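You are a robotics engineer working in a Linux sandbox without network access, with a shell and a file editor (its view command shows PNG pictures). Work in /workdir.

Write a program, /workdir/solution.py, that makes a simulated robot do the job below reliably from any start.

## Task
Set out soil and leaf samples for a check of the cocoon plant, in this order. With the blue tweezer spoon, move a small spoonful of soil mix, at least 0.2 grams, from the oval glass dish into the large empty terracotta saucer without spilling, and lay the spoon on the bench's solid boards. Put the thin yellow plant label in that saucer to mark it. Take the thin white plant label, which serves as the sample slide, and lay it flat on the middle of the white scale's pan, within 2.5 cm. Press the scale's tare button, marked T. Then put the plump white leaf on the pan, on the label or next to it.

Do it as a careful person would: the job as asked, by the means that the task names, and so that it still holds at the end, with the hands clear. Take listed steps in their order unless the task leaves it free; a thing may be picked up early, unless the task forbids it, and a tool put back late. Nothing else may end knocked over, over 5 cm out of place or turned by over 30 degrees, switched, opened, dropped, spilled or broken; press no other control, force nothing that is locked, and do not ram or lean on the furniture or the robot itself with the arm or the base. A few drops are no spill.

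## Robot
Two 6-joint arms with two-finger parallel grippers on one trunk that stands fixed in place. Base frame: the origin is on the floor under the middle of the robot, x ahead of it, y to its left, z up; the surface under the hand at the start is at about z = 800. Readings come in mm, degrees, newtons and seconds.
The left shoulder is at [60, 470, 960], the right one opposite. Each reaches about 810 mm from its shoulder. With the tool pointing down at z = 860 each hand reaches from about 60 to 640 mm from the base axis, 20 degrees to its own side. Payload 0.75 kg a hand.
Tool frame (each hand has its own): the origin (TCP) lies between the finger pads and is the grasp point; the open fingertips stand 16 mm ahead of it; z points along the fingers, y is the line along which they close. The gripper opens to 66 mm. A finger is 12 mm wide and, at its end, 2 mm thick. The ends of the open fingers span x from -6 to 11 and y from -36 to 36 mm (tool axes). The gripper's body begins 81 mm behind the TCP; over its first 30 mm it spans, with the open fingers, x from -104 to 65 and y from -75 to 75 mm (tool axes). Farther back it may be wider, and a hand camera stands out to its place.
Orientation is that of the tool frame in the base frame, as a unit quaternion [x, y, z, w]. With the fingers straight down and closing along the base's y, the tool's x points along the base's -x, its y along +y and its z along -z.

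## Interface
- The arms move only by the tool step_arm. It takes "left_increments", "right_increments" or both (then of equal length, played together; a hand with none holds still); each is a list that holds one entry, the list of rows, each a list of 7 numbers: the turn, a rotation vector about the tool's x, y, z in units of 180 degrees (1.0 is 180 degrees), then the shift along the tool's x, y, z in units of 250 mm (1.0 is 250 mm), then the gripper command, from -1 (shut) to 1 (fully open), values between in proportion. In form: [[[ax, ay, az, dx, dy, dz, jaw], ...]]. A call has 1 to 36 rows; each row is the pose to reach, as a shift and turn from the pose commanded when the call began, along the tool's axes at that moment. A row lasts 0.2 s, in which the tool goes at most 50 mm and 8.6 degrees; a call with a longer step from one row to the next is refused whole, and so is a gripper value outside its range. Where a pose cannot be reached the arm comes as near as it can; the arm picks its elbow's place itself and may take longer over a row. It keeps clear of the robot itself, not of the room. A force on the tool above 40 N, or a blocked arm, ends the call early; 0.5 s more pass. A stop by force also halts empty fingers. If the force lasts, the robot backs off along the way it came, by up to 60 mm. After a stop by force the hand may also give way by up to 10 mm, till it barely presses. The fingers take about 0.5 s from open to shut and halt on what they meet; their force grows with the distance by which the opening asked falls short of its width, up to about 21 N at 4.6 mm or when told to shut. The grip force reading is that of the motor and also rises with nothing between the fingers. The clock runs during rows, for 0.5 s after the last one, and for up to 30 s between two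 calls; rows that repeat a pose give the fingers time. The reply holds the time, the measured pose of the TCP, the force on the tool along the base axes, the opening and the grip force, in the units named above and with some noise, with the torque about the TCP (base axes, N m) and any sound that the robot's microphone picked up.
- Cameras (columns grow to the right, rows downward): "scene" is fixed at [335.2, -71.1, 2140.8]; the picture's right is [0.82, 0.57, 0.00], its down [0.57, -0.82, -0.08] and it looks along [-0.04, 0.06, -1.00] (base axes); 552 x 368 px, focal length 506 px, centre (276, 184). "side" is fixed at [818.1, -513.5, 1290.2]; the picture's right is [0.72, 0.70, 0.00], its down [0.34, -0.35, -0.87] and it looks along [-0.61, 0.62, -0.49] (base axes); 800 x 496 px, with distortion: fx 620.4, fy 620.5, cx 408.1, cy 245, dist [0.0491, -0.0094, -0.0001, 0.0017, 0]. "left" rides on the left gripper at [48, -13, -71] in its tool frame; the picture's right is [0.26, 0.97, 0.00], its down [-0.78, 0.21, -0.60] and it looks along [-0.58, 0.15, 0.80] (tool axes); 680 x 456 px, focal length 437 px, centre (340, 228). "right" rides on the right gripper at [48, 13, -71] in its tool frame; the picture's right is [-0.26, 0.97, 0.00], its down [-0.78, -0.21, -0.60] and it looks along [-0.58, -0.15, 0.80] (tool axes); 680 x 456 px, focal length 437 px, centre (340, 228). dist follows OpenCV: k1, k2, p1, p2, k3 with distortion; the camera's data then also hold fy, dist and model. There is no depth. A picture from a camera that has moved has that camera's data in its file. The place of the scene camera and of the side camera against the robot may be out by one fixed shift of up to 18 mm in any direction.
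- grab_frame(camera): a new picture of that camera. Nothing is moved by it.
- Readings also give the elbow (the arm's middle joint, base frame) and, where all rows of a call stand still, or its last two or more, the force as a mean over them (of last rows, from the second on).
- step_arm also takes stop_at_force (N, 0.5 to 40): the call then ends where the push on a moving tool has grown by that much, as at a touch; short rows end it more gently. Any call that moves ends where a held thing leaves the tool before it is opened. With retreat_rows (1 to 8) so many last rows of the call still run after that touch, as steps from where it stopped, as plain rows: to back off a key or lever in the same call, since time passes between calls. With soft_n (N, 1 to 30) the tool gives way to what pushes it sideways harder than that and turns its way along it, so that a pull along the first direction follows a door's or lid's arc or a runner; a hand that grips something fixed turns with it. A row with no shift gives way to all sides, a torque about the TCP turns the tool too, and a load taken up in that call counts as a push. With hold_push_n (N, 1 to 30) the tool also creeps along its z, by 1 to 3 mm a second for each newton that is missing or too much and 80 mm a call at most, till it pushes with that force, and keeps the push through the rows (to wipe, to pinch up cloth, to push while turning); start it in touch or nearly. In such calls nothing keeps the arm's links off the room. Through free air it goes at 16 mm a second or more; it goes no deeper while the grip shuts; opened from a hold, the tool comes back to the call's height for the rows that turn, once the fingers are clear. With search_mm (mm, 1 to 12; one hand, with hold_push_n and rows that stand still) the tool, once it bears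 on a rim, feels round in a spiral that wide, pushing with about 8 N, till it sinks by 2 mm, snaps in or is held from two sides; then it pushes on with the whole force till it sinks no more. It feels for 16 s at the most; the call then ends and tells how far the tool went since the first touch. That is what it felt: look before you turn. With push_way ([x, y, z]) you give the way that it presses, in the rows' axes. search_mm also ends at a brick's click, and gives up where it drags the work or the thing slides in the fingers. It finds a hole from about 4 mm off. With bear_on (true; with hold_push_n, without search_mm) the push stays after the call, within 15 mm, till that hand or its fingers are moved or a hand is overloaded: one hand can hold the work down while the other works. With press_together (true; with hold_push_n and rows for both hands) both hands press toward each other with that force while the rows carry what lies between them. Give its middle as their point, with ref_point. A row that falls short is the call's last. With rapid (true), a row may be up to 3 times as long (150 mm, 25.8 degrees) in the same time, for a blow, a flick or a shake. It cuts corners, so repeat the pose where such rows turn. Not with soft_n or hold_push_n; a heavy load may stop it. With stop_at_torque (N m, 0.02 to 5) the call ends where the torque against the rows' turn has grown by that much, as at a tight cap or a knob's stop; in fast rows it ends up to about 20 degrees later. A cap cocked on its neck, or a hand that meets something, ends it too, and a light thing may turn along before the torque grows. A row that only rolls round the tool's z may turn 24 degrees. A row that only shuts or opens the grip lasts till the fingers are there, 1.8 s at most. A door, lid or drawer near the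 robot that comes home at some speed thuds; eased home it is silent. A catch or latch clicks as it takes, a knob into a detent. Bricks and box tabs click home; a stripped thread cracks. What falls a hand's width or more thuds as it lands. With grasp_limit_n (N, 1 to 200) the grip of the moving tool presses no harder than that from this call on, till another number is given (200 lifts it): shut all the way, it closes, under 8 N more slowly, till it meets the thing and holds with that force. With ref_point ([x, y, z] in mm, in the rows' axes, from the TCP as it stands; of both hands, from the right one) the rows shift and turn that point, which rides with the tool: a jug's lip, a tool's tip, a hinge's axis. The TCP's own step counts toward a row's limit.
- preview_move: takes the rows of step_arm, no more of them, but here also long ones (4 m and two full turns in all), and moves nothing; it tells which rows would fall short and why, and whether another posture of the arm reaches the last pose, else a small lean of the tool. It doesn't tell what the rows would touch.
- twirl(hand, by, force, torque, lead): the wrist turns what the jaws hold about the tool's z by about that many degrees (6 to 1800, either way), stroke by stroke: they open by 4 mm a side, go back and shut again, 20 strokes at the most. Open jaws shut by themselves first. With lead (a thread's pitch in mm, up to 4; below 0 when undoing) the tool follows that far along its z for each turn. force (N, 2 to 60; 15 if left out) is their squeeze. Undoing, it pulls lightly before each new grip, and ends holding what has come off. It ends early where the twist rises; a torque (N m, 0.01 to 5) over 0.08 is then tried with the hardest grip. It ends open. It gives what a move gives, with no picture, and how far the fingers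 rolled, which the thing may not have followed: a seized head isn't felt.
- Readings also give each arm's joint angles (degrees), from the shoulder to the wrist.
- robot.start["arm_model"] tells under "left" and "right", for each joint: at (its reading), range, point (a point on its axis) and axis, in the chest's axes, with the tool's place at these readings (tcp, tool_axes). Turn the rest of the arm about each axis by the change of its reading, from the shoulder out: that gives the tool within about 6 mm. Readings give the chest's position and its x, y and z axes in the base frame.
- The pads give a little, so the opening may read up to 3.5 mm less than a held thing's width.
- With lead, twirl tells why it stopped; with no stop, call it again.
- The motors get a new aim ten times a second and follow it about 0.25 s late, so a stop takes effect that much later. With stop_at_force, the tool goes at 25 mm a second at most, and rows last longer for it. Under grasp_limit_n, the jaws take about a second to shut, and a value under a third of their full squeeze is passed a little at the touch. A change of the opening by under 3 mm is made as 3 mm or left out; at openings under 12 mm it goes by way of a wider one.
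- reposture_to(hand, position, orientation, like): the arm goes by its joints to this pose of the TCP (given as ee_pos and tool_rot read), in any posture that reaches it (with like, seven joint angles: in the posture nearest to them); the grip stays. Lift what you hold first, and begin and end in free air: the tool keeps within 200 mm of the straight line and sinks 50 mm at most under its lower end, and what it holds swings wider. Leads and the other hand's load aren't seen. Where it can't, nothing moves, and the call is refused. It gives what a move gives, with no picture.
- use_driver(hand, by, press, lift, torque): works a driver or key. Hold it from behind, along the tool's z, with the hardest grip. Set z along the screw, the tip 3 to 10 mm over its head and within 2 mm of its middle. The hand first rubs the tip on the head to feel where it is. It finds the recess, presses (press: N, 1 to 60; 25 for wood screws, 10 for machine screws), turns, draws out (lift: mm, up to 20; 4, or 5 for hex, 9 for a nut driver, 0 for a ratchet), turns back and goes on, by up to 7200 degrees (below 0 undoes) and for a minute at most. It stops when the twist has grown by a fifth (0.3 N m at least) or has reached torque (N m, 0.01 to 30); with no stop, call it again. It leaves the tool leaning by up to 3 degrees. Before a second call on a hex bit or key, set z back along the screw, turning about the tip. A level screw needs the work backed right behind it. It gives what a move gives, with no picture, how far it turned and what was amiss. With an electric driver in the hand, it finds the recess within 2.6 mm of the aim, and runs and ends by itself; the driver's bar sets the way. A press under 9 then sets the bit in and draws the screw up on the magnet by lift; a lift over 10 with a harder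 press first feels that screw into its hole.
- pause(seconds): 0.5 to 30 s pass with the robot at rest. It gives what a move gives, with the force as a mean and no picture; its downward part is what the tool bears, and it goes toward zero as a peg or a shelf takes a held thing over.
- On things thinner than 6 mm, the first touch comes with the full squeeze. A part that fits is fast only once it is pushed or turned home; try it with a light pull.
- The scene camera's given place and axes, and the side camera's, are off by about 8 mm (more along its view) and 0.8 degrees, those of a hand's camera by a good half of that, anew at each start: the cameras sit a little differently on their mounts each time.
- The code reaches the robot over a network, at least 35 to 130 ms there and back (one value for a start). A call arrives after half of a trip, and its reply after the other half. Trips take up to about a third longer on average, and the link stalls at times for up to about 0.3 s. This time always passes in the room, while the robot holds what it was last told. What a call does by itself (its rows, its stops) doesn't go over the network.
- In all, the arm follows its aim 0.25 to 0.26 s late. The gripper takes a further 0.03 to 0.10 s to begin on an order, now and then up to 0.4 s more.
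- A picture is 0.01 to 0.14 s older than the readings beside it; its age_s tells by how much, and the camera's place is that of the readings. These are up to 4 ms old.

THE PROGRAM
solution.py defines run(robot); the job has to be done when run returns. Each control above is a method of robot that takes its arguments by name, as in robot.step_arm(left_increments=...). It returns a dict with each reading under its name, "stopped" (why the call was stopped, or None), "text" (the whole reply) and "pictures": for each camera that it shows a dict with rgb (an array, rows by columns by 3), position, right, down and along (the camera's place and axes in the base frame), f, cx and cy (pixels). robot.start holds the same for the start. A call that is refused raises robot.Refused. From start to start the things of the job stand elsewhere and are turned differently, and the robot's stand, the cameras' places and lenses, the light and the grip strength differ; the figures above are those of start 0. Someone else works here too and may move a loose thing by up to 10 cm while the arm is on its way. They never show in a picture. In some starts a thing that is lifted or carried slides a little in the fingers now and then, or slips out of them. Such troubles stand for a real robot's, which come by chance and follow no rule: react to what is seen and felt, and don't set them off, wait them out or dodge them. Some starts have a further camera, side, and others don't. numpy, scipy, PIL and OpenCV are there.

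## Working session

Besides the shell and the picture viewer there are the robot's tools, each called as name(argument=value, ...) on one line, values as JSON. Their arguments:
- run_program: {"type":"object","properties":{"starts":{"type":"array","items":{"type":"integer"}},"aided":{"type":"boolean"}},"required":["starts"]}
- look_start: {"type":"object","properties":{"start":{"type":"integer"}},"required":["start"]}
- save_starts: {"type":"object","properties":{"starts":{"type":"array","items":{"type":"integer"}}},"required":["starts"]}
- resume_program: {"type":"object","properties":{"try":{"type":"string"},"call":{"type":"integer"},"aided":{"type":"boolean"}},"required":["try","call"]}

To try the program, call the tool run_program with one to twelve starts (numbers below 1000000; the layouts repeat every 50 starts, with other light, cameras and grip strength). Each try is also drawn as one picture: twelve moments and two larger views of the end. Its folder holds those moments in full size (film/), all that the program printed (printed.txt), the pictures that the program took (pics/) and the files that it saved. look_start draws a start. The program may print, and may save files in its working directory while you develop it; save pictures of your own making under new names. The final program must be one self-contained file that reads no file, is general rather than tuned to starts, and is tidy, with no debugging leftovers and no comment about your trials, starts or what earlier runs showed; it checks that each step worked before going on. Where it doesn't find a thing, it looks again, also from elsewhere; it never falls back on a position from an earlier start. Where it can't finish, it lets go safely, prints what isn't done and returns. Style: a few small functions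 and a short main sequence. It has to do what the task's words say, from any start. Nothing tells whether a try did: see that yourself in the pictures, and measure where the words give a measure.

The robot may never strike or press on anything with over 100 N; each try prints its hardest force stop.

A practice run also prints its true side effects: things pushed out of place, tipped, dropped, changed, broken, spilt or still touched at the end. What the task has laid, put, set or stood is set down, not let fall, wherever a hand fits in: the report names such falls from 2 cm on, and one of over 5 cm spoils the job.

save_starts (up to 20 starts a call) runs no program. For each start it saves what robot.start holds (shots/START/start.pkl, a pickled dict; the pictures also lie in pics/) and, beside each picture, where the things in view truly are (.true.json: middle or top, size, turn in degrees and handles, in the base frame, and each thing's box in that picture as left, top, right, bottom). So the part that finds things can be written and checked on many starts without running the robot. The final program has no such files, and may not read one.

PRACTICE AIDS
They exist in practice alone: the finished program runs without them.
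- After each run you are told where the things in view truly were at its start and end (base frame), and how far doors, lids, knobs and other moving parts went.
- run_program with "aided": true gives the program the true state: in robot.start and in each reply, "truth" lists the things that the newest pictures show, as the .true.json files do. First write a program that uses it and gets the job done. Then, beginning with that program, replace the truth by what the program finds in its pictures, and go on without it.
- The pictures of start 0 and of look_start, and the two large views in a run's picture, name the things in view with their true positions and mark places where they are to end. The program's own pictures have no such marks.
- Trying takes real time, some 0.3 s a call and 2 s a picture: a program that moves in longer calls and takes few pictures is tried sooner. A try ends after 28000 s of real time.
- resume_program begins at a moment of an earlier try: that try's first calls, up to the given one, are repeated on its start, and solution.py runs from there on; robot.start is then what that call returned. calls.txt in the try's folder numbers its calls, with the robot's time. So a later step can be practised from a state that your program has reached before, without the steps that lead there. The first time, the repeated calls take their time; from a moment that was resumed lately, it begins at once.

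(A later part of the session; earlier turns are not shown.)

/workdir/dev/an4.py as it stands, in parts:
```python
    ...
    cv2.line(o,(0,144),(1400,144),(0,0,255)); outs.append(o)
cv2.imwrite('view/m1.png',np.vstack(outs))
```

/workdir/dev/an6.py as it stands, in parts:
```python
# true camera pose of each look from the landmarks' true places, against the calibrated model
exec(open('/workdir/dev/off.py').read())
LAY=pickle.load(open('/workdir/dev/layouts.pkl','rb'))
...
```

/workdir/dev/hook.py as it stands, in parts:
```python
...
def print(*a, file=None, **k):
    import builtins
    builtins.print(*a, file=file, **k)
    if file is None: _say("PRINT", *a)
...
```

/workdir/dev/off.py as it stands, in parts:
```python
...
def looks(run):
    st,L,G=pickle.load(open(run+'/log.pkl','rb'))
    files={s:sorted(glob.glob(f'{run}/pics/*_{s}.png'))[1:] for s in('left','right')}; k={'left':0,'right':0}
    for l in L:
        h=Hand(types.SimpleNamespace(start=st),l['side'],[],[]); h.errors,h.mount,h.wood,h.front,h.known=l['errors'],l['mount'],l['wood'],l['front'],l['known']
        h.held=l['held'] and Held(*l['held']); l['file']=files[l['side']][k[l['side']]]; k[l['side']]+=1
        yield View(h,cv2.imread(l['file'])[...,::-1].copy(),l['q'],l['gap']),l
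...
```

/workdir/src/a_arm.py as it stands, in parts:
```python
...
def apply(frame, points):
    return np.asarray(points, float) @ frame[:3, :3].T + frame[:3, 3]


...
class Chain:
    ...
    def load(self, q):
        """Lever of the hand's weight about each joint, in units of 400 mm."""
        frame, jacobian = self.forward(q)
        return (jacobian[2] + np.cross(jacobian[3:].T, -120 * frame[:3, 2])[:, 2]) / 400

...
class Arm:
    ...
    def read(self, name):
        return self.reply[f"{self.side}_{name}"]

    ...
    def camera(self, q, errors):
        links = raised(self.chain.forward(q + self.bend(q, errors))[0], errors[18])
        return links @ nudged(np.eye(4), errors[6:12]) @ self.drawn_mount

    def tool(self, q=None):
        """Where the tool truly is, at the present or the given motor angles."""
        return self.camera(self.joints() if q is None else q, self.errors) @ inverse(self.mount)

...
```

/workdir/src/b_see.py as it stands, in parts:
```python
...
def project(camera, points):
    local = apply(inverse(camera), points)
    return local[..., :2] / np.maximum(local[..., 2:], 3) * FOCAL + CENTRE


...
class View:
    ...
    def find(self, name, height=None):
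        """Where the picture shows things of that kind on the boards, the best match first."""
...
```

run_program(starts=[66,13,7,36,58,5,30,25], aided=true)

```text
start 66: the program ran to its end; ended at 1796 s after 644 calls; force stops 0; side effects: label doesn't lie flat; picture: runs/025_start66/film.png
truly, at the start (base frame, mm): tweezer spoon middle [327.0, -356.0, 805.0], turned 139.0 degrees; oval glass dish middle [460.0, -55.0, 826.0], turned 0.0 degrees; pot saucer middle [480.0, -260.0, 810.0], turned -90.0 degrees; potting bench top [510.0, -100.0, 800.0], turned -90.0 degrees; plant label middle [620.0, -230.0, 861.0], turned 0.0 degrees; plant label middle [626.0, 120.0, 848.0], turned 0.0 degrees; kitchen scale pan top [458.0, 190.0, 818.0], turned -90.0 degrees; kitchen scale tare button middle [354.0, 135.0, 819.0], slid to -0.0 (shut 0.0, open 2.0); cocoon plant leaf middle [718.0, 198.0, 805.0], turned 49.0 degrees; kitchen scale middle [440.0, 190.0, 809.0], turned -90.0 degrees; sprung prong of the tweezer spoon middle [343.0, -379.0, 805.0], turned to -0.0 degrees (shut 0.0, open 15.0); little terracotta pot middle [620.0, -230.0, 830.0], turned -90.0 degrees; shrivelled leaf middle [593.0, -332.0, 803.0], turned -55.0 degrees; tool drawer middle [466.0, -100.0, 705.0], slid to 0.0 (shut 0.0, open 320.0); little terracotta pot middle [670.0, 120.0, 830.0], turned -90.0 degrees; cream glazed pot middle [625.0, -485.0, 858.0], turned -90.0 degrees
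truly, at the end (base frame, mm): tweezer spoon middle [338.0, -366.0, 805.0], turned 100.0 degrees; oval glass dish middle [460.0, -55.0, 826.0], turned 0.0 degrees; pot saucer middle [480.0, -260.0, 810.0], turned -90.0 degrees; potting bench top [510.0, -100.0, 800.0], turned -90.0 degrees; plant label middle [620.0, -230.0, 861.0], turned 0.0 degrees; plant label middle [626.0, 120.0, 848.0], turned 0.0 degrees; kitchen scale pan top [458.0, 190.0, 818.0], turned -90.0 degrees; kitchen scale tare button middle [354.0, 135.0, 819.0], slid to -0.0 (shut 0.0, open 2.0); cocoon plant leaf middle [718.0, 198.0, 805.0], turned 49.0 degrees; sprung prong of the tweezer spoon middle [336.0, -394.0, 805.0], turned to -0.0 degrees (shut 0.0, open 15.0); kitchen scale middle [440.0, 190.0, 809.0], turned -90.0 degrees; lid middle [650.0, 455.0, 894.0], turned -90.0 degrees; shrivelled leaf middle [593.0, -332.0, 803.0], turned -55.0 degrees; cream glazed pot middle [625.0, -485.0, 858.0], turned -90.0 degrees; label drawer middle [467.0, 438.0, 705.0], slid to 0.0 (shut 0.0, open 320.0); fertiliser jar middle [650.0, 455.0, 849.0], turned -90.0 degrees
truly, parts that move: kitchen scale tare button slides from 0 (shut) to 2 (open) mm: -0 at the start, -0 to -0 on the way, -0 at the end; sprung prong of the tweezer spoon turns from 0 (shut) to 15 (open) degrees: -0 at the start, -0 to 0.1 on the way, -0 at the end; tool drawer slides from 0 (shut) to 320 (open) mm: 0 at the start, 0 to 0 on the way, 0 at the end; cloth drawer slides from 0 (shut) to 320 (open) mm: 0 at the start, 0 to 0 on the way, 0 at the end; dial turns from 0 (shut) to 355 (open) degrees: 0 at the start, 0 to 0 on the way, 0 at the end; label drawer slides from 0 (shut) to 320 (open) mm: 0 at the start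, 0 to 0 on the way, 0 at the end
move_soil: too little soil has reached the saucer, or some has stayed in the spoon
move_soil: too little soil has reached the saucer, or some has stayed in the spoon
move_soil: too little soil has reached the saucer, or some has stayed in the spoon
move_soil: too little soil has reached the saucer, or some has stayed in the spoon
Not done: soil into the saucer, spoon onto the boards, yellow label into the saucer, white label onto the pan, tare, leaf onto the pan

start 13: the program ran to its end; ended at 640 s after 274 calls; force stops 5, the hardest at 40 N; side effects: none; picture: runs/025_start13/film.png
truly, at the start (base frame, mm): tweezer spoon middle [286.0, -300.0, 805.0], turned 143.0 degrees; oval glass dish middle [410.0, -5.0, 826.0], turned 0.0 degrees; pot saucer middle [430.0, -210.0, 810.0], turned -90.0 degrees; potting bench top [460.0, -50.0, 800.0], turned -90.0 degrees; plant label middle [570.0, -180.0, 861.0], turned 0.0 degrees; plant label middle [576.0, 170.0, 848.0], turned 0.0 degrees; kitchen scale pan top [408.0, 240.0, 818.0], turned -90.0 degrees; kitchen scale tare button middle [304.0, 185.0, 819.0], slid to -0.0 (shut 0.0, open 2.0); cocoon plant leaf middle [628.0, 249.0, 805.0], turned 35.0 degrees; kitchen scale middle [390.0, 240.0, 809.0], turned -90.0 degrees; sprung prong of the tweezer spoon middle [304.0, -322.0, 805.0], turned to -0.0 degrees (shut 0.0, open 15.0); little terracotta pot middle [570.0, -180.0, 830.0], turned -90.0 degrees; little terracotta pot middle [620.0, 170.0, 830.0], turned -90.0 degrees; shrivelled leaf middle [543.0, -282.0, 803.0], turned -55.0 degrees; fertiliser saucer middle [625.0, 340.0, 809.0], turned -90.0 degrees; cream glazed pot middle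 [575.0, -435.0, 858.0], turned -90.0 degrees
truly, at the end (base frame, mm): tweezer spoon middle [282.0, -362.0, 805.0], turned 101.0 degrees; oval glass dish middle [410.0, -5.0, 826.0], turned 0.0 degrees; pot saucer middle [430.0, -209.0, 810.0], turned -90.0 degrees; potting bench top [460.0, -50.0, 800.0], turned -90.0 degrees; plant label middle [431.0, -219.0, 809.0], turned 15.0 degrees; plant label middle [408.0, 238.0, 818.0], turned -1.0 degrees; kitchen scale pan top [408.0, 240.0, 818.0], turned -90.0 degrees; kitchen scale tare button middle [304.0, 185.0, 819.0], slid to -0.0 (shut 0.0, open 2.0); cocoon plant leaf middle [628.0, 249.0, 805.0], turned 35.0 degrees; sprung prong of the tweezer spoon middle [281.0, -390.0, 805.0], turned to -0.0 degrees (shut 0.0, open 15.0); kitchen scale middle [390.0, 240.0, 809.0], turned -90.0 degrees; cream glazed pot middle [575.0, -435.0, 858.0], turned -90.0 degrees; lid middle [600.0, 505.0, 894.0], turned -90.0 degrees; shrivelled leaf middle [543.0, -282.0, 803.0], turned -55.0 degrees; fertiliser jar middle [600.0, 505.0, 849.0], turned -90.0 degrees; fertiliser saucer middle [625.0, 340.0, 809.0], turned -90.0 degrees
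truly, parts that move: kitchen scale tare button slides from 0 (shut) to 2 (open) mm: -0 at the start, -0 to 2 on the way, -0 at the end; sprung prong of the tweezer spoon turns from 0 (shut) to 15 (open) degrees: -0 at the start, -0 to -0 on the way, -0 at the end; tool drawer slides from 0 (shut) to 320 (open) mm: 0 at the start, 0 to 0 on the way, 0 at the end; cloth drawer slides from 0 (shut) to 320 (open) mm: 0 at the start, 0 to 0 on the way, 0 at the end
add_leaf: the left arm was stopped: stopped in row 8 (left hand): the force on the tool passed its limit at 40 N (the readings are from after the stop); the commanded pose is now the measured one
add_leaf: the left arm was stopped: stopped in row 5 (left hand): the force on the tool passed its limit at 40 N (the readings are from after the stop); the commanded pose is now the measured one
add_leaf: the left arm was stopped: stopped in row 4 (left hand): the force on the tool passed its limit at 40 N (the readings are from after the stop); the commanded pose is now the measured one
recover: the left arm was stopped: stopped in row 3 (left hand): the force on the tool passed its limit at 40 N (the readings are from after the stop); the commanded pose is now the measured one
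add_leaf: the left arm was stopped: stopped in row 1 (left hand): the force on the tool passed its limit at 40 N (the readings are from after the stop); the commanded pose is now the measured one
Not done: leaf onto the pan

start 7: the program ran to its end; ended at 381 s after 183 calls; force stops 0; side effects: none; picture: runs/025_start7/film.png
truly, at the start (base frame, mm): tweezer spoon middle [295.0, -258.0, 805.0], turned 126.0 degrees; oval glass dish middle [410.0, -5.0, 826.0], turned 0.0 degrees; pot saucer middle [430.0, -210.0, 810.0], turned -90.0 degrees; potting bench top [460.0, -50.0, 800.0], turned -90.0 degrees; plant label middle [570.0, -180.0, 861.0], turned 0.0 degrees; plant label middle [576.0, 170.0, 848.0], turned 0.0 degrees; kitchen scale pan top [408.0, 240.0, 818.0], turned -90.0 degrees; kitchen scale tare button middle [304.0, 185.0, 819.0], slid to -0.0 (shut 0.0, open 2.0); cocoon plant leaf middle [548.0, 329.0, 805.0], turned -78.0 degrees; kitchen scale middle [390.0, 240.0, 809.0], turned -90.0 degrees; sprung prong of the tweezer spoon middle [306.0, -285.0, 805.0], turned to -0.0 degrees (shut 0.0, open 15.0); little terracotta pot middle [570.0, -180.0, 830.0], turned -90.0 degrees; tool drawer middle [416.0, -50.0, 705.0], slid to 0.0 (shut 0.0, open 320.0); shrivelled leaf middle [543.0, -282.0, 803.0], turned -55.0 degrees; little terracotta pot middle [620.0, 170.0, 830.0], turned -90.0 degrees
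truly, at the end (base frame, mm): tweezer spoon middle [293.0, -259.0, 805.0], turned 100.0 degrees; oval glass dish middle [410.0, -5.0, 826.0], turned 0.0 degrees; pot saucer middle [430.0, -210.0, 810.0], turned -90.0 degrees; potting bench top [460.0, -50.0, 800.0], turned -90.0 degrees; plant label middle [427.0, -217.0, 805.0], turned 3.0 degrees; plant label middle [408.0, 239.0, 818.0], turned -3.0 degrees; kitchen scale pan top [409.0, 239.0, 818.0], turned -90.0 degrees; kitchen scale tare button middle [304.0, 185.0, 819.0], slid to -0.0 (shut 0.0, open 2.0); cocoon plant leaf middle [410.0, 258.0, 823.0], turned -1.0 degrees; sprung prong of the tweezer spoon middle [292.0, -287.0, 805.0], turned to -0.0 degrees (shut 0.0, open 15.0); kitchen scale middle [391.0, 239.0, 809.0], turned -90.0 degrees; lid middle [600.0, 505.0, 894.0], turned -90.0 degrees; cream glazed pot middle [575.0, -435.0, 858.0], turned -90.0 degrees; shrivelled leaf middle [543.0, -282.0, 803.0], turned -55.0 degrees; fertiliser jar middle [600.0, 505.0, 849.0], turned -90.0 degrees; fertiliser saucer middle [625.0, 340.0, 809.0], turned -90.0 degrees
truly, parts that move: kitchen scale tare button slides from 0 (shut) to 2 (open) mm: -0 at the start, -0 to 1.8 on the way, -0 at the end; sprung prong of the tweezer spoon turns from 0 (shut) to 15 (open) degrees: -0 at the start, -0 to -0 on the way, -0 at the end; tool drawer slides from 0 (shut) to 320 (open) mm: 0 at the start, 0 to 0 on the way, 0 at the end; label drawer slides from 0 (shut) to 320 (open) mm: 0 at the start, 0 to 0 on the way, 0 at the end
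All done.

start 36: the program ran to its end; ended at 508 s after 225 calls; force stops 0; side effects: none; picture: runs/025_start36/film.png
truly, at the start (base frame, mm): tweezer spoon middle [283.0, -332.0, 805.0], turned 78.0 degrees; oval glass dish middle [410.0, -5.0, 826.0], turned 0.0 degrees; pot saucer middle [410.0, -248.0, 810.0], turned 23.0 degrees; potting bench top [460.0, -50.0, 800.0], turned -90.0 degrees; plant label middle [570.0, -180.0, 861.0], turned 0.0 degrees; plant label middle [576.0, 170.0, 848.0], turned 0.0 degrees; kitchen scale pan top [408.0, 240.0, 818.0], turned -90.0 degrees; kitchen scale tare button middle [304.0, 185.0, 819.0], slid to -0.0 (shut 0.0, open 2.0); cocoon plant leaf middle [548.0, 359.0, 805.0], turned -86.0 degrees; kitchen scale middle [390.0, 240.0, 809.0], turned -90.0 degrees; little terracotta pot middle [570.0, -180.0, 830.0], turned -90.0 degrees; sprung prong of the tweezer spoon middle [271.0, -358.0, 805.0], turned to -0.0 degrees (shut 0.0, open 15.0); shrivelled leaf middle [543.0, -282.0, 803.0], turned -55.0 degrees; little terracotta pot middle [620.0, 170.0, 830.0], turned -90.0 degrees; cream glazed pot middle [575.0, -435.0, 858.0], turned -90.0 degrees
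truly, at the end (base frame, mm): tweezer spoon middle [267.0, -396.0, 805.0], turned 99.0 degrees; oval glass dish middle [410.0, -5.0, 826.0], turned 0.0 degrees; pot saucer middle [410.0, -248.0, 810.0], turned 23.0 degrees; potting bench top [460.0, -50.0, 800.0], turned -90.0 degrees; plant label middle [408.0, -256.0, 805.0], turned -2.0 degrees; plant label middle [409.0, 238.0, 818.0], turned 0.0 degrees; kitchen scale pan top [408.0, 240.0, 818.0], turned -90.0 degrees; kitchen scale tare button middle [304.0, 185.0, 819.0], slid to -0.0 (shut 0.0, open 2.0); cocoon plant leaf middle [408.0, 260.0, 823.0], turned 54.0 degrees; sprung prong of the tweezer spoon middle [265.0, -425.0, 805.0], turned to -0.0 degrees (shut 0.0, open 15.0); kitchen scale middle [390.0, 240.0, 809.0], turned -90.0 degrees; cream glazed pot middle [575.0, -435.0, 858.0], turned -90.0 degrees; lid middle [600.0, 505.0, 894.0], turned -90.0 degrees; shrivelled leaf middle [543.0, -282.0, 803.0], turned -55.0 degrees; fertiliser jar middle [600.0, 505.0, 849.0], turned -90.0 degrees; little terracotta pot middle [570.0, -180.0, 830.0], turned -90.0 degrees
truly, parts that move: kitchen scale tare button slides from 0 (shut) to 2 (open) mm: -0 at the start, -0 to 2 on the way, -0 at the end; sprung prong of the tweezer spoon turns from 0 (shut) to 15 (open) degrees: -0 at the start, -0 to -0 on the way, -0 at the end; tool drawer slides from 0 (shut) to 320 (open) mm: 0 at the start, 0 to 0 on the way, 0 at the end; cloth drawer slides from 0 (shut) to 320 (open) mm: 0 at the start, 0 to 0 on the way, 0 at the end
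All done.

start 58: the program ran to its end; ended at 439 s after 215 calls; force stops 0; side effects: none; picture: runs/025_start58/film.png
truly, at the start (base frame, mm): tweezer spoon middle [275.0, -222.0, 805.0], turned 51.0 degrees; oval glass dish middle [393.0, -30.0, 826.0], turned -1.0 degrees; pot saucer middle [421.0, -283.0, 810.0], turned -91.0 degrees; potting bench top [460.0, -100.0, 800.0], turned -90.0 degrees; plant label middle [570.0, -230.0, 861.0], turned 0.0 degrees; plant label middle [576.0, 120.0, 848.0], turned 0.0 degrees; kitchen scale pan top [408.0, 190.0, 818.0], turned -90.0 degrees; kitchen scale tare button middle [304.0, 135.0, 819.0], slid to -0.0 (shut 0.0, open 2.0); cocoon plant leaf middle [523.0, 143.0, 805.0], turned 83.0 degrees; kitchen scale middle [390.0, 190.0, 809.0], turned -90.0 degrees; sprung prong of the tweezer spoon middle [252.0, -239.0, 805.0], turned to -0.0 degrees (shut 0.0, open 15.0); little terracotta pot middle [570.0, -230.0, 830.0], turned -90.0 degrees; little terracotta pot middle [620.0, 120.0, 830.0], turned -90.0 degrees; shrivelled leaf middle [543.0, -332.0, 803.0], turned -55.0 degrees; fertiliser saucer middle [625.0, 290.0, 809.0], turned -90.0 degrees; lid middle [600.0, 455.0, 894.0], turned -90.0 degrees
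truly, at the end (base frame, mm): tweezer spoon middle [266.0, -289.0, 805.0], turned 100.0 degrees; oval glass dish middle [393.0, -30.0, 826.0], turned -1.0 degrees; pot saucer middle [421.0, -283.0, 810.0], turned -91.0 degrees; potting bench top [460.0, -100.0, 800.0], turned -90.0 degrees; plant label middle [416.0, -288.0, 805.0], turned -28.0 degrees; plant label middle [408.0, 191.0, 818.0], turned -1.0 degrees; kitchen scale pan top [408.0, 190.0, 818.0], turned -90.0 degrees; kitchen scale tare button middle [304.0, 135.0, 819.0], slid to -0.0 (shut 0.0, open 2.0); cocoon plant leaf middle [407.0, 175.0, 823.0], turned 179.0 degrees; sprung prong of the tweezer spoon middle [264.0, -317.0, 805.0], turned to -0.0 degrees (shut 0.0, open 15.0); kitchen scale middle [390.0, 190.0, 809.0], turned -90.0 degrees; lid middle [600.0, 455.0, 894.0], turned -90.0 degrees; shrivelled leaf middle [543.0, -332.0, 803.0], turned -55.0 degrees; cream glazed pot middle [575.0, -485.0, 858.0], turned -90.0 degrees; fertiliser jar middle [600.0, 455.0, 849.0], turned -90.0 degrees; little terracotta pot middle [570.0, -230.0, 830.0], turned -90.0 degrees
truly, parts that move: kitchen scale tare button slides from 0 (shut) to 2 (open) mm: -0 at the start, -0 to 1.3 on the way, -0 at the end; sprung prong of the tweezer spoon turns from 0 (shut) to 15 (open) degrees: -0 at the start, -0 to -0 on the way, -0 at the end; tool drawer slides from 0 (shut) to 320 (open) mm: 0 at the start, 0 to 0 on the way, 0 at the end; label drawer slides from 0 (shut) to 320 (open) mm: 0 at the start, 0 to 0 on the way, 0 at the end
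All done.

start 5: the program ran to its end; ended at 477 s after 222 calls; force stops 0; side effects: none; picture: runs/025_start5/film.png
truly, at the start (base frame, mm): tweezer spoon middle [275.0, -238.0, 805.0], turned 162.0 degrees; oval glass dish middle [410.0, -5.0, 826.0], turned 0.0 degrees; pot saucer middle [430.0, -210.0, 810.0], turned -90.0 degrees; potting bench top [460.0, -50.0, 800.0], turned -90.0 degrees; plant label middle [570.0, -180.0, 861.0], turned 0.0 degrees; plant label middle [576.0, 170.0, 848.0], turned 0.0 degrees; kitchen scale pan top [408.0, 240.0, 818.0], turned -90.0 degrees; kitchen scale tare button middle [304.0, 185.0, 819.0], slid to -0.0 (shut 0.0, open 2.0); cocoon plant leaf middle [608.0, 242.0, 805.0], turned 6.0 degrees; kitchen scale middle [390.0, 240.0, 809.0], turned -90.0 degrees; sprung prong of the tweezer spoon middle [300.0, -253.0, 805.0], turned to -0.0 degrees (shut 0.0, open 15.0); little terracotta pot middle [570.0, -180.0, 830.0], turned -90.0 degrees; little terracotta pot middle [620.0, 170.0, 830.0], turned -90.0 degrees; shrivelled leaf middle [543.0, -282.0, 803.0], turned -55.0 degrees; fertiliser saucer middle [625.0, 340.0, 809.0], turned -90.0 degrees; lid middle [600.0, 505.0, 894.0], turned -90.0 degrees
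truly, at the end (base frame, mm): tweezer spoon middle [279.0, -247.0, 805.0], turned 99.0 degrees; oval glass dish middle [410.0, -5.0, 826.0], turned 0.0 degrees; pot saucer middle [430.0, -210.0, 810.0], turned -90.0 degrees; potting bench top [460.0, -50.0, 800.0], turned -90.0 degrees; plant label middle [431.0, -218.0, 805.0], turned 1.0 degrees; plant label middle [406.0, 239.0, 818.0], turned 0.0 degrees; kitchen scale pan top [408.0, 240.0, 818.0], turned -90.0 degrees; kitchen scale tare button middle [304.0, 185.0, 819.0], slid to -0.0 (shut 0.0, open 2.0); cocoon plant leaf middle [411.0, 224.0, 823.0], turned -1.0 degrees; sprung prong of the tweezer spoon middle [277.0, -276.0, 805.0], turned to -0.0 degrees (shut 0.0, open 15.0); kitchen scale middle [390.0, 240.0, 809.0], turned -90.0 degrees; cream glazed pot middle [575.0, -435.0, 858.0], turned -90.0 degrees; lid middle [600.0, 505.0, 894.0], turned -90.0 degrees; shrivelled leaf middle [543.0, -282.0, 803.0], turned -55.0 degrees; fertiliser jar middle [600.0, 505.0, 849.0], turned -90.0 degrees; little terracotta pot middle [570.0, -180.0, 830.0], turned -90.0 degrees
truly, parts that move: kitchen scale tare button slides from 0 (shut) to 2 (open) mm: -0 at the start, -0 to 1.7 on the way, -0 at the end; sprung prong of the tweezer spoon turns from 0 (shut) to 15 (open) degrees: -0 at the start, -0 to -0 on the way, -0 at the end; tool drawer slides from 0 (shut) to 320 (open) mm: 0 at the start, 0 to 0 on the way, 0 at the end
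All done.

start 30: the program ran to its end; ended at 711 s after 382 calls; force stops 0; side effects: none; picture: runs/025_start30/film.png
truly, at the start (base frame, mm): tweezer spoon middle [286.0, -155.0, 805.0], turned 54.0 degrees; oval glass dish middle [410.0, 45.0, 826.0], turned 0.0 degrees; pot saucer middle [430.0, -160.0, 810.0], turned -90.0 degrees; potting bench top [460.0, 0.0, 800.0], turned -90.0 degrees; plant label middle [570.0, -130.0, 861.0], turned 0.0 degrees; plant label middle [576.0, 220.0, 848.0], turned 0.0 degrees; kitchen scale pan top [408.0, 290.0, 818.0], turned -90.0 degrees; kitchen scale tare button middle [304.0, 235.0, 819.0], slid to -0.0 (shut 0.0, open 2.0); cocoon plant leaf middle [449.0, 396.0, 805.0], turned 165.0 degrees; sprung prong of the tweezer spoon middle [264.0, -173.0, 805.0], turned to -0.0 degrees (shut 0.0, open 15.0); little terracotta pot middle [570.0, -130.0, 830.0], turned -90.0 degrees; tool drawer middle [416.0, 0.0, 705.0], slid to 0.0 (shut 0.0, open 320.0); shrivelled leaf middle [543.0, -232.0, 803.0], turned -55.0 degrees; kitchen scale middle [390.0, 290.0, 809.0], turned -90.0 degrees; cream glazed pot middle [575.0, -385.0, 858.0], turned -90.0 degrees; little terracotta pot middle [620.0, 220.0, 830.0], turned -90.0 degrees
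truly, at the end (base frame, mm): tweezer spoon middle [309.0, -216.0, 805.0], turned 100.0 degrees; oval glass dish middle [410.0, 45.0, 826.0], turned 0.0 degrees; pot saucer middle [430.0, -160.0, 810.0], turned -90.0 degrees; potting bench top [460.0, 0.0, 800.0], turned -90.0 degrees; plant label middle [429.0, -169.0, 805.0], turned 13.0 degrees; plant label middle [406.0, 288.0, 818.0], turned -2.0 degrees; kitchen scale pan top [408.0, 290.0, 818.0], turned -90.0 degrees; kitchen scale tare button middle [304.0, 235.0, 819.0], slid to -0.0 (shut 0.0, open 2.0); cocoon plant leaf middle [449.0, 396.0, 805.0], turned 165.0 degrees; kitchen scale middle [390.0, 290.0, 809.0], turned -90.0 degrees; sprung prong of the tweezer spoon middle [307.0, -245.0, 805.0], turned to -0.0 degrees (shut 0.0, open 15.0); cream glazed pot middle [575.0, -385.0, 858.0], turned -90.0 degrees; lid middle [600.0, 555.0, 894.0], turned -90.0 degrees; shrivelled leaf middle [543.0, -232.0, 803.0], turned -55.0 degrees; pebble cup middle [575.0, -545.0, 838.0], turned -90.0 degrees; fertiliser jar middle [600.0, 555.0, 849.0], turned -90.0 degrees
truly, parts that move: kitchen scale tare button slides from 0 (shut) to 2 (open) mm: -0 at the start, -0 to -0 on the way, -0 at the end; sprung prong of the tweezer spoon turns from 0 (shut) to 15 (open) degrees: -0 at the start, -0 to -0 on the way, -0 at the end; tool drawer slides from 0 (shut) to 320 (open) mm: 0 at the start, 0 to 0 on the way, 0 at the end; label drawer slides from 0 (shut) to 320 (open) mm: 0 at the start, 0 to 0 on the way, 0 at the end
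lay_slide: the white label does not lie on the middle of the pan
lay_slide: the white label was not found
lay_slide: the white label was not found
lay_slide: the white label was not found
Not done: white label onto the pan, tare, leaf onto the pan

start 25: the program ran to its end; ended at 296 s after 125 calls; force stops 0; side effects: label doesn't lie flat; picture: runs/025_start25/film.png
truly, at the start (base frame, mm): tweezer spoon middle [374.0, -222.0, 805.0], turned 86.0 degrees; oval glass dish middle [499.0, 52.0, 826.0], turned 180.0 degrees; pot saucer middle [480.0, -160.0, 810.0], turned -90.0 degrees; potting bench top [510.0, 0.0, 800.0], turned -90.0 degrees; plant label middle [620.0, -130.0, 861.0], turned 0.0 degrees; plant label middle [626.0, 220.0, 848.0], turned 0.0 degrees; kitchen scale pan top [458.0, 290.0, 818.0], turned -90.0 degrees; kitchen scale tare button middle [354.0, 235.0, 819.0], slid to -0.0 (shut 0.0, open 2.0); cocoon plant leaf middle [587.0, 287.0, 805.0], turned 133.0 degrees; kitchen scale middle [440.0, 290.0, 809.0], turned -90.0 degrees; sprung prong of the tweezer spoon middle [365.0, -249.0, 805.0], turned to -0.0 degrees (shut 0.0, open 15.0); little terracotta pot middle [670.0, 220.0, 830.0], turned -90.0 degrees; fertiliser saucer middle [675.0, 390.0, 809.0], turned -90.0 degrees; tool drawer middle [466.0, 0.0, 705.0], slid to 0.0 (shut 0.0, open 320.0); little terracotta pot middle [620.0, -130.0, 830.0], turned -90.0 degrees; shrivelled leaf middle [593.0, -232.0, 803.0], turned -55.0 degrees
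truly, at the end (base frame, mm): tweezer spoon middle [379.0, -223.0, 805.0], turned 99.0 degrees; oval glass dish middle [499.0, 52.0, 826.0], turned 180.0 degrees; pot saucer middle [480.0, -160.0, 810.0], turned -90.0 degrees; potting bench top [510.0, 0.0, 800.0], turned -90.0 degrees; plant label middle [620.0, -130.0, 861.0], turned 0.0 degrees; plant label middle [626.0, 220.0, 848.0], turned 0.0 degrees; kitchen scale pan top [458.0, 290.0, 818.0], turned -90.0 degrees; kitchen scale tare button middle [354.0, 235.0, 819.0], slid to -0.0 (shut 0.0, open 2.0); cocoon plant leaf middle [587.0, 287.0, 805.0], turned 133.0 degrees; sprung prong of the tweezer spoon middle [376.0, -251.0, 805.0], turned to -0.0 degrees (shut 0.0, open 15.0); kitchen scale middle [440.0, 290.0, 809.0], turned -90.0 degrees; cream glazed pot middle [625.0, -385.0, 858.0], turned -90.0 degrees; shrivelled leaf middle [593.0, -232.0, 803.0], turned -55.0 degrees; lid middle [650.0, 555.0, 894.0], turned -90.0 degrees; cloth drawer middle [467.0, -533.0, 705.0], slid to 0.0 (shut 0.0, open 320.0); pebble cup middle [625.0, -545.0, 838.0], turned -90.0 degrees
truly, parts that move: kitchen scale tare button slides from 0 (shut) to 2 (open) mm: -0 at the start, -0 to -0 on the way, -0 at the end; sprung prong of the tweezer spoon turns from 0 (shut) to 15 (open) degrees: -0 at the start, -0 to -0 on the way, -0 at the end; tool drawer slides from 0 (shut) to 320 (open) mm: 0 at the start, 0 to 0 on the way, 0 at the end; label drawer slides from 0 (shut) to 320 (open) mm: 0 at the start, 0 to 0 on the way, 0 at the end; cloth drawer slides from 0 (shut) to 320 (open) mm: 0 at the start, 0 to 0 on the way, 0 at the end
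mark_saucer: the right arm has no way to get there
mark_saucer: the right arm has no way to get there
mark_saucer: the right arm has no way to get there
mark_saucer: the right arm has no way to get there
Not done: yellow label into the saucer, white label onto the pan, tare, leaf onto the pan
```

```bash
cd /workdir; grep "granules\|bowl\|held" runs/025_start66/dev.txt | head -24 | cut -c1-160; echo; echo START13; grep -A60 "click" runs/025_start13/dev.txt | cut -c1-170
```

```text
[26 54s]   granules 0 
[42 97s]       held spoon [-2.7  0.7  0.2] yaw/tilt 75.0 20 exp (449.3 -182.8 927.9 | 75 20) gap 7.0
[47 116s]       held spoon [-2.8 -0.3 -0.3] yaw/tilt 66.0 4 exp (452.8 -324.3 871.5 | 67 -4) gap 7.0
[59 156s]   granules 95 [ 474. -234.  808.]
[74 196s]       held spoon [-0.9  0.2  0.3] yaw/tilt 75.0 21 exp (419.3 -172.3 926.4 | 75 20) gap 7.0
[79 216s]       held spoon [-1.2  0.2  0.3] yaw/tilt 66.0 4 exp (453.7 -325.0 869.8 | 67 -4) gap 7.0
[91 256s]   granules 286 [ 479. -233.  808.]
[93 261s]   bowl 46
[108 300s]       held spoon [-1.7 -0.2 -0.6] yaw/tilt 66.0 4 exp (453.5 -324.4 869.7 | 67 -4) gap 7.0
[121 342s]   granules 278 [ 479. -232.  808.]
[123 346s]   bowl 53
[138 386s]       held spoon [-0.9 -0.8  0.1] yaw/tilt 76.0 4 exp (465.4 -328.0 871.0 | 77 -4) gap 7.0
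[150 426s]   granules 302 [ 479. -233.  808.]
[152 430s]   bowl 53
[167 470s]       held spoon [-0.7  0.3 -0.4] yaw/tilt 77.0 4 exp (464.5 -327.4 870.4 | 77 -4) gap 7.0
[180 512s]   granules 287 [ 479. -232.  808.]
[182 516s]   bowl 54
[202 560s]       held spoon [-1.6 -1.9  0.1] yaw/tilt 77.0 4 exp (465.5 -329.0 870.0 | 77 -4) gap 7.0
[214 600s]   granules 281 [ 479. -233.  808.]
[216 605s]   bowl 26
[231 644s]       held spoon [-1.2 -1.3 -0.6] yaw/tilt 76.0 4 exp (466.0 -328.6 869.7 | 77 -4) gap 7.0
[243 684s]   granules 308 [ 479. -233.  808.]
[245 689s]   bowl 24
[264 732s]       held spoon [-1.5 -1.5  0.3] yaw/tilt 67.0 4 exp (454.2 -325.0 870.8 | 67 -4) gap 7.0

START13
[238 561s] ['heard: click']
[242 568s]   marks >.5 89 [12. -2.] >.08 961
[244 574s] locate leaf (623.2 245.2 805.0 | -147 -0) m0.84 true [628.0, 249.0, 805.0] y35.0 t30
[244 574s]   way cost 6.9 room 12 z axis [ 0.11 -0.22 -0.97]
[246 578s] STOP stopped in row 8 (left hand): the force on the tool passed its limit at 40 N (the readings are from after the stop); the commanded pose is now the measure
[246 578s] PRINT add_leaf: the left arm was stopped: stopped in row 8 (left hand): the force on the tool passed its limit at 40 N (the readings are from after the stop); 
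[247 579s]   grip 37 -> 36.9 tip [584.1 254.8 937. ]
[250 586s]   marks >.5 95 [13. -2.] >.08 1001
[252 592s] locate leaf (623.0 244.8 805.0 | -147 -0) m0.83 true [628.0, 249.0, 805.0] y35.0 t30
[252 592s]   way cost 6.9 room 12 z axis [ 0.11 -0.22 -0.97]
[254 595s] STOP stopped in row 5 (left hand): the force on the tool passed its limit at 40 N (the readings are from after the stop); the commanded pose is now the measure
[254 595s] PRINT add_leaf: the left arm was stopped: stopped in row 5 (left hand): the force on the tool passed its limit at 40 N (the readings are from after the stop); 
[255 597s]   grip 37 -> 36.9 tip [578.9 255.8 940.4]
[258 603s]   marks >.5 91 [11. -2.] >.08 971
[260 610s] locate leaf (622.7 245.3 805.0 | -147 -0) m0.83 true [628.0, 249.0, 805.0] y35.0 t30
[260 610s]   way cost 6.9 room 13 z axis [ 0.11 -0.22 -0.97]
[262 613s] STOP stopped in row 4 (left hand): the force on the tool passed its limit at 40 N (the readings are from after the stop); the commanded pose is now the measure
[262 613s] PRINT add_leaf: the left arm was stopped: stopped in row 4 (left hand): the force on the tool passed its limit at 40 N (the readings are from after the stop); 
[263 614s] STOP stopped in row 3 (left hand): the force on the tool passed its limit at 40 N (the readings are from after the stop); the commanded pose is now the measure
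[263 614s] PRINT recover: the left arm was stopped: stopped in row 3 (left hand): the force on the tool passed its limit at 40 N (the readings are from after the stop); t
[266 621s]   marks >.5 94 [12. -2.] >.08 1003
[268 627s] locate leaf (622.7 244.9 805.0 | -147 -0) m0.82 true [628.0, 249.0, 805.0] y35.0 t30
[268 627s]   way cost 6.9 room 13 z axis [ 0.11 -0.22 -0.97]
[270 630s] STOP stopped in row 1 (left hand): the force on the tool passed its limit at 40 N (the readings are from after the stop); the commanded pose is now the measure
[270 630s] PRINT add_leaf: the left arm was stopped: stopped in row 1 (left hand): the force on the tool passed its limit at 40 N (the readings are from after the stop); 
[271 631s]   grip 66 -> 65.5 tip [577.5 257.3 949.5]
[274 640s] PRINT Not done: leaf onto the pan
[274 640s] cpu 38
```

```bash
cd /workdir && echo START30; grep -A16 "survey left" runs/025_start30/dev.txt | head -24| cut -c1-170; echo START25;  grep -B3 -A8 "locate yellow" runs/025_start25/dev.txt | head -16 | cut -c1-170; for s in 13 7 36 58 5 30 25; do echo $s $(grep "granules\|bowl" runs/025_start$s/dev.txt | awk '{print $3,$4}'); done
```

```text
START30
[155 297s] survey left front 218.5 cpu 28 scale 1.00 389,284; white label 0.95 580,209; small saucer 0.98 625,385; button 0.96 303,228; soil 0.94 410,45; leaf 0.91 449,39
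[157 315s] locate button (303.4 228.2 800.0 | 154 -0) m0.96 true [304.0, 235.0, 819.0] yNone tNone
[160 319s] locate scale (389.0 284.0 800.0 | -180 -0) m1.00 true [390.0, 290.0, 809.0] y-90.0 t0
[162 326s] locate white label (578.7 213.0 848.5 | 1 -76) m0.87 true [576.0, 220.0, 848.0] y0.0 t76
[162 326s]   way cost 0.0 room 18 z axis [ 0.87  0.02 -0.5 ]
[168 336s]   track white label (582.2 214.9 848.5 | -2 -76) m0.98 d3.9 true [576.0, 220.0, 848.0] y0.0 t76
[174 343s]   closed in, off by [-1.1 -1.3  1.6] force [-14.0, 9.5, 3.6]
[175 345s]   grip 0 -> 15.6 tip [594.3 212.8 886.4]
[176 347s]   way cost 0.0 room 35 z axis [-0.28  0.   -0.96]
[179 353s]       held white label [ 1.1  4.4 -3.4] yaw/tilt -2.0 13 exp (407.7 284.5 866.3 | -2 -0) gap 15.6
[179 353s]   track scale (388.7 283.2 800.0 | -179 -0) m0.96 d0.9 true [390.0, 290.0, 809.0] y-90.0 t0
[182 358s]   closed in, off by [-0.3  0.5  0. ] force [-0.3, -0.2, 5.1]
[183 359s]   grip 28 -> 27.6 tip [445.6 281.5 822.4]
[187 367s]   marks >.5 38 [13. -3.] >.08 1005
[187 367s] PRINT lay_slide: the white label does not lie on the middle of the pan
[188 369s]   grip 66 -> 65.8 tip [343.3 303.1 964.6]
[190 372s] locate button (303.3 228.2 800.0 | 154 -0) m0.96 true [304.0, 235.0, 819.0] yNone tNone
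--
[223 425s] survey left front 218.5 cpu 33 scale 1.00 390,283; pot 0.99 622,214; small saucer 0.98 625,385; button 0.98 303,229; leaf 0.83 451,389; soil 0.94 409,39; small
[249 473s] survey left front 218.5 cpu 38 scale 1.00 389,284; pot 0.99 622,213; small saucer 0.98 625,385; button 0.98 304,228; leaf 0.83 451,389; soil 0.95 409,38; small
[254 485s] PRINT lay_slide: the white label was not found
[255 486s]   grip 66 -> 65.8 tip [ 303.6  313.3 1055.6]
[257 489s] locate button (303.5 228.2 800.0 | 157 -0) m0.96 true [304.0, 235.0, 819.0] yNone tNone
[260 493s] locate scale (389.1 284.1 800.0 | -180 -0) m1.00 true [390.0, 290.0, 809.0] y-90.0 t0
START25
[103 251s] locate spoon (379.9 -221.6 805.0 | 99 -0) m0.94 true [379.0, -223.0, 805.0] y99.0 t0
[106 256s] locate saucer (482.3 -159.3 800.0 | 127 -0) m0.99 true [480.0, -160.0, 810.0] y-90.0 t0
[106 256s]   granules 313 [ 470. -129.  808.]
[108 260s] locate yellow label (624.0 -128.4 861.0 | -0 -0) m0.98 true [620.0, -130.0, 861.0] y0.0 t0
[108 260s] PRINT mark_saucer: the right arm has no way to get there
[109 261s]   grip 66 -> 65.5 tip [ 560.4 -156.8  953.4]
[111 265s] locate saucer (482.4 -158.9 800.0 | 55 -0) m0.99 true [480.0, -160.0, 810.0] y-90.0 t0
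[111 265s]   granules 309 [ 470. -129.  808.]
[113 269s] locate yellow label (624.2 -128.1 861.0 | -0 -0) m0.97 true [620.0, -130.0, 861.0] y0.0 t0
[113 269s] PRINT mark_saucer: the right arm has no way to get there
[114 271s]   grip 66 -> 65.5 tip [ 560.  -156.6  953.8]
[116 274s] locate saucer (482.8 -159.0 800.0 | 49 -0) m0.99 true [480.0, -160.0, 810.0] y-90.0 t0
[116 274s]   granules 309 [ 471. -129.  808.]
[118 278s] locate yellow label (623.9 -128.2 861.0 | -0 -0) m0.98 true [620.0, -130.0, 861.0] y0.0 t0
[118 278s] PRINT mark_saucer: the right arm has no way to get there
[119 280s]   grip 66 -> 65.5 tip [ 560.9 -155.8  953.5]
13 granules 0 granules 0 granules 139 granules 636 bowl 0 granules 605
7 granules 0 granules 388 bowl 0 granules 390
36 granules 0 granules 95 granules 536 bowl 0 granules 518
58 granules 0 granules 254 bowl 0 granules 257
5 granules 0 granules 122 granules 206 bowl 0 granules 213
30 granules 0 granules 443 bowl 0 granules 489
25 granules 0 granules 30 granules 336 bowl 0 granules 313 granules 309 granules 309 granules 322
```

```bash
cd /workdir && cat > /tmp/c.py <<'E'
exec(open('/workdir/dev/off.py').read())
ims=[]
for v,l in looks('runs/025_start66'):
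    if l['n'] in (93,123,216,245) or (l['n']>600 and 'move_soil' in l['by'] and len(ims)<8):
        f=v.find('spoon')
        if not f: continue
        c=project(v.camera(),apply(f[0].frame,[50,0,3])).astype(int)
        x,y=np.clip(c,[80,60],[600,396]); ims.append(cv2.resize(v.rgb[y-60:y+60,x-80:x+80,::-1],None,fx=2.5,fy=2.5,interpolation=cv2.INTER_CUBIC))
    if l['n'] in (59,91):
        c=project(v.camera(),v.hand.known['saucer'][:3,3]).astype(int); ims.append(cv2.resize(v.rgb[20:260,180:500,::-1],(400,300)))
ims=(ims+[ims[0]*0]*8)[:8]
cv2.imwrite('view/m1.png',np.vstack([np.hstack(ims[:4]),np.hstack(ims[4:8])]))
E
python3 /tmp/c.py; grep "bowl" runs/025_start66/dev.txt | awk '{print $4}' | xargs; grep "granules" runs/025_start66/dev.txt | awk '{print $4}' | xargs
```

```text
46 53 53 54 26 24 26 33 47 44 49 43 36 34 45 28 24 30
0 95 286 278 302 287 281 308 317 305 297 304 308 294 302 297 297 292 294 309
```

View /workdir/view/m1.png

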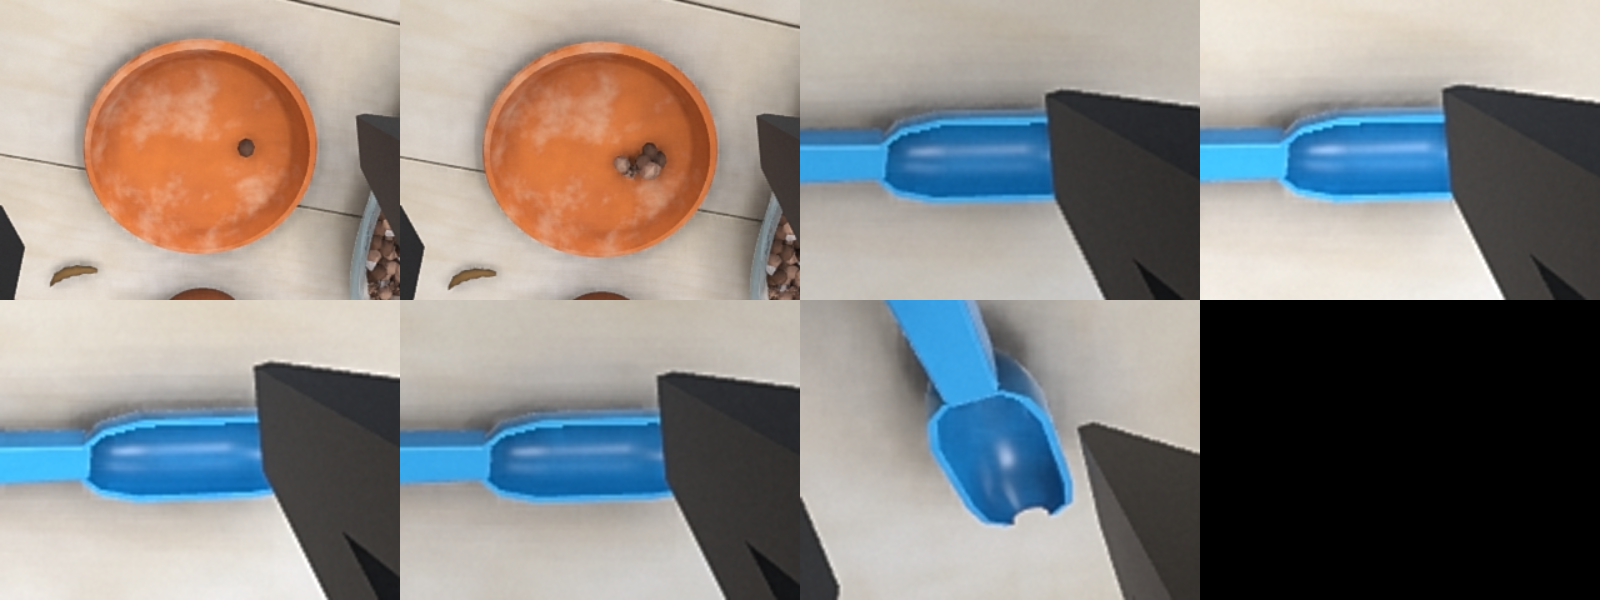

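```bash
cd /workdir && cat > /tmp/a.py <<'E'
exec(open('/workdir/dev/off.py').read())
run='runs/025_start13'
st,L,G=pickle.load(open(run+'/log.pkl','rb'))
v,l=[(v,l) for v,l in looks(run) if l['n']==244][0]; h=v.hand
print(h.errors, h.chain.span, np.degrees(h.chain.limits).T)
for g in G:
    if 240<g[5]<275:
        T=h.tool(g[3]); A=h.tool(g[1])
        print(g[5],'tip',apply(T,[0,0,16]),'z',T[:3,2].round(2),'q',np.degrees(g[3]),'aim',np.degrees(g[1]),'cmd',np.degrees(g[4]))
E
python3 /tmp/a.py; sed -n 240,256p runs/025_start13/calls.txt; cat runs/025_start13/printed.txt | head -5; ls runs/025_start13
```

```text
[-0.8 -0.4  0.6  3.   0.6  0.1  0.1  0.  -0.1  1.7 -2.3 -6.1 -0.  -0.1  0.   0.6  0.4  0.   1.6] 605.8012600300533 [[-171. -100.   20. -171. -101. -171.]
 [ 171.   66.  174.  171.  122.  171.]]
241 tip [343.8 259.6 960.1] z [-0.  0. -1.] q [ 37.2   2.2 103.8  -2.9  73.5   2.4] aim [ 37.2   2.2 103.8  -3.1  73.2   2.4] cmd [ 37.    0.2 104.   -2.8  73.5   2.6]
243 tip [585.5 251.1 897.9] z [-0. -0. -1.] q [23.3 52.3 34.7 -2.9 92.2  0.9] aim [23.3 52.1 35.6 -3.1 91.5  0.9] cmd [23.1 51.5 35.7 -2.8 91.2  0.8]
245 tip [577.4 254.4 940.2] z [ 0. -0. -1.] q [23.3 48.7 33.4 -2.9 96.4  0.7] aim [23.3 48.9 34.  -3.1 96.2  0.9] cmd [23.1 45.8 33.2 -2.9 96.5  0.7]
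247 tip [584.1 254.8 937. ] z [ 0.  -0.1 -1. ] q [ 22.4  48.   35.5  -1.1  93.2 -18.6] aim [ 22.4  48.1  35.5  -1.2  93.  -18.6] cmd [ 22.4  46.3  35.2  -1.2  93.  -18.6]
249 tip [345.1 259.6 960.1] z [ 0. -0. -1.] q [ 37.2   2.  103.9  -3.2  73.    2.5] aim [ 37.2   2.2 103.8  -3.   73.2   2.4] cmd [ 37.3   0.2 104.   -3.2  72.9   2.6]
251 tip [585.7 253.5 896.7] z [ 0.  0. -1.] q [23.2 51.5 36.5 -3.3 91.   0.8] aim [23.3 51.9 35.9 -3.  91.3  0.9] cmd [23.1 51.4 36.  -3.2 91.1  0.8]
253 tip [575.7 259.  936. ] z [ 0.  0. -1.] q [23.1 47.7 36.1 -3.3 95.1  0.7] aim [23.3 48.8 34.3 -3.  96.1  0.9] cmd [23.1 45.7 33.5 -3.3 96.4  0.7]
255 tip [578.9 255.8 940.4] z [ 0. -0. -1.] q [22.8 47.  36.6 -2.  93.7 -7.3] aim [22.8 47.6 36.4 -2.2 93.8 -7.3] cmd [22.8 45.8 36.1 -2.2 93.8 -7.3]
257 tip [345.8 260.3 959.7] z [ 0.  0. -1.] q [ 37.1   2.2 103.9  -3.3  73.1   2.5] aim [ 37.2   2.2 103.8  -3.   73.2   2.4] cmd [ 37.3   0.2 104.   -3.2  72.9   2.6]
259 tip [585.  252.4 895.8] z [ 0.  0. -1.] q [23.4 51.8 36.  -3.5 91.4  0.9] aim [23.3 51.9 35.9 -3.  91.3  0.9] cmd [23.1 51.4 36.1 -3.2 91.   0.8]
261 tip [576.5 256.9 936.2] z [ 0.  0. -1.] q [23.3 48.8 34.1 -3.2 96.3  0.5] aim [23.3 48.7 34.4 -3.  96.1  0.9] cmd [23.1 45.6 33.5 -3.3 96.3  0.7]
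265 tip [345.8 260.4 960. ] z [ 0.  0. -1.] q [ 37.1   2.1 103.9  -3.3  73.    2.6] aim [ 37.2   2.2 103.8  -3.   73.2   2.4] cmd [ 37.3   0.2 104.   -3.2  72.9   2.6]
267 tip [583.5 254.2 892.2] z [-0.  0. -1.] q [23.2 52.1 36.2 -3.2 91.7  0.7] aim [23.3 51.7 36.3 -3.  91.1  0.9] cmd [23.1 51.2 36.5 -3.2 90.9  0.8]
269 tip [577.  257.1 940.2] z [ 0.  0. -1.] q [23.2 48.6 33.7 -3.2 96.6  0.7] aim [23.3 48.5 34.8 -3.  95.9  0.9] cmd [23.1 45.4 33.9 -3.2 96.2  0.8]
271 tip [577.5 257.3 949.5] z [ 0. -0. -1.] q [23.2 47.9 33.1 -3.3 97.   0.4] aim [23.2 48.5 33.6 -3.3 96.7  0.5] cmd [23.2 46.7 33.2 -3.3 96.7  0.5]
272 tip [568.8 261.2 957. ] z [ 0. -0. -1.] q [23.2 42.7 41.3 -3.3 92.9  0.5] aim [23.2 44.3 41.3 -3.3 93.1  0.5] cmd [23.2 41.3 41.4 -3.3 92.8  0.5]
274 tip [ 299.9  378.8 1059.9] z [ 0. -0. -1.] q [ 21.1 -18.6 106.3  -2.8  91.3  20.4] aim [ 21.1 -18.5 106.2  -3.   91.6  20.5] cmd [ 20.9 -19.9 106.3  -2.8  91.3  20.6]
240 564.9 s step_arm
241 567.5 s step_arm
242 567.5 s grab_frame
243 573.9 s step_arm
244 574.0 s grab_frame
245 575.5 s step_arm
246 577.5 s step_arm
247 578.8 s step_arm
248 579.6 s reposture_to
249 585.8 s step_arm
250 585.9 s grab_frame
251 592.3 s step_arm
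252 592.3 s grab_frame
253 593.9 s step_arm
254 595.3 s step_arm
255 596.6 s step_arm
256 597.4 s reposture_to
add_leaf: the left arm was stopped: stopped in row 8 (left hand): the force on the tool passed its limit at 40 N (the readings are from after the stop); the commanded pose is now the measured one
add_leaf: the left arm was stopped: stopped in row 5 (left hand): the force on the tool passed its limit at 40 N (the readings are from after the stop); the commanded pose is now the measured one
add_leaf: the left arm was stopped: stopped in row 4 (left hand): the force on the tool passed its limit at 40 N (the readings are from after the stop); the commanded pose is now the measured one
recover: the left arm was stopped: stopped in row 3 (left hand): the force on the tool passed its limit at 40 N (the readings are from after the stop); the commanded pose is now the measured one
add_leaf: the left arm was stopped: stopped in row 1 (left hand): the force on the tool passed its limit at 40 N (the readings are from after the stop); the commanded pose is now the measured one
calls.txt
dev.txt
film
film.png
log.pkl
marks_230.png
marks_242.png
marks_250.png
marks_258.png
marks_266.png
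pics
printed.txt
solution.py
```

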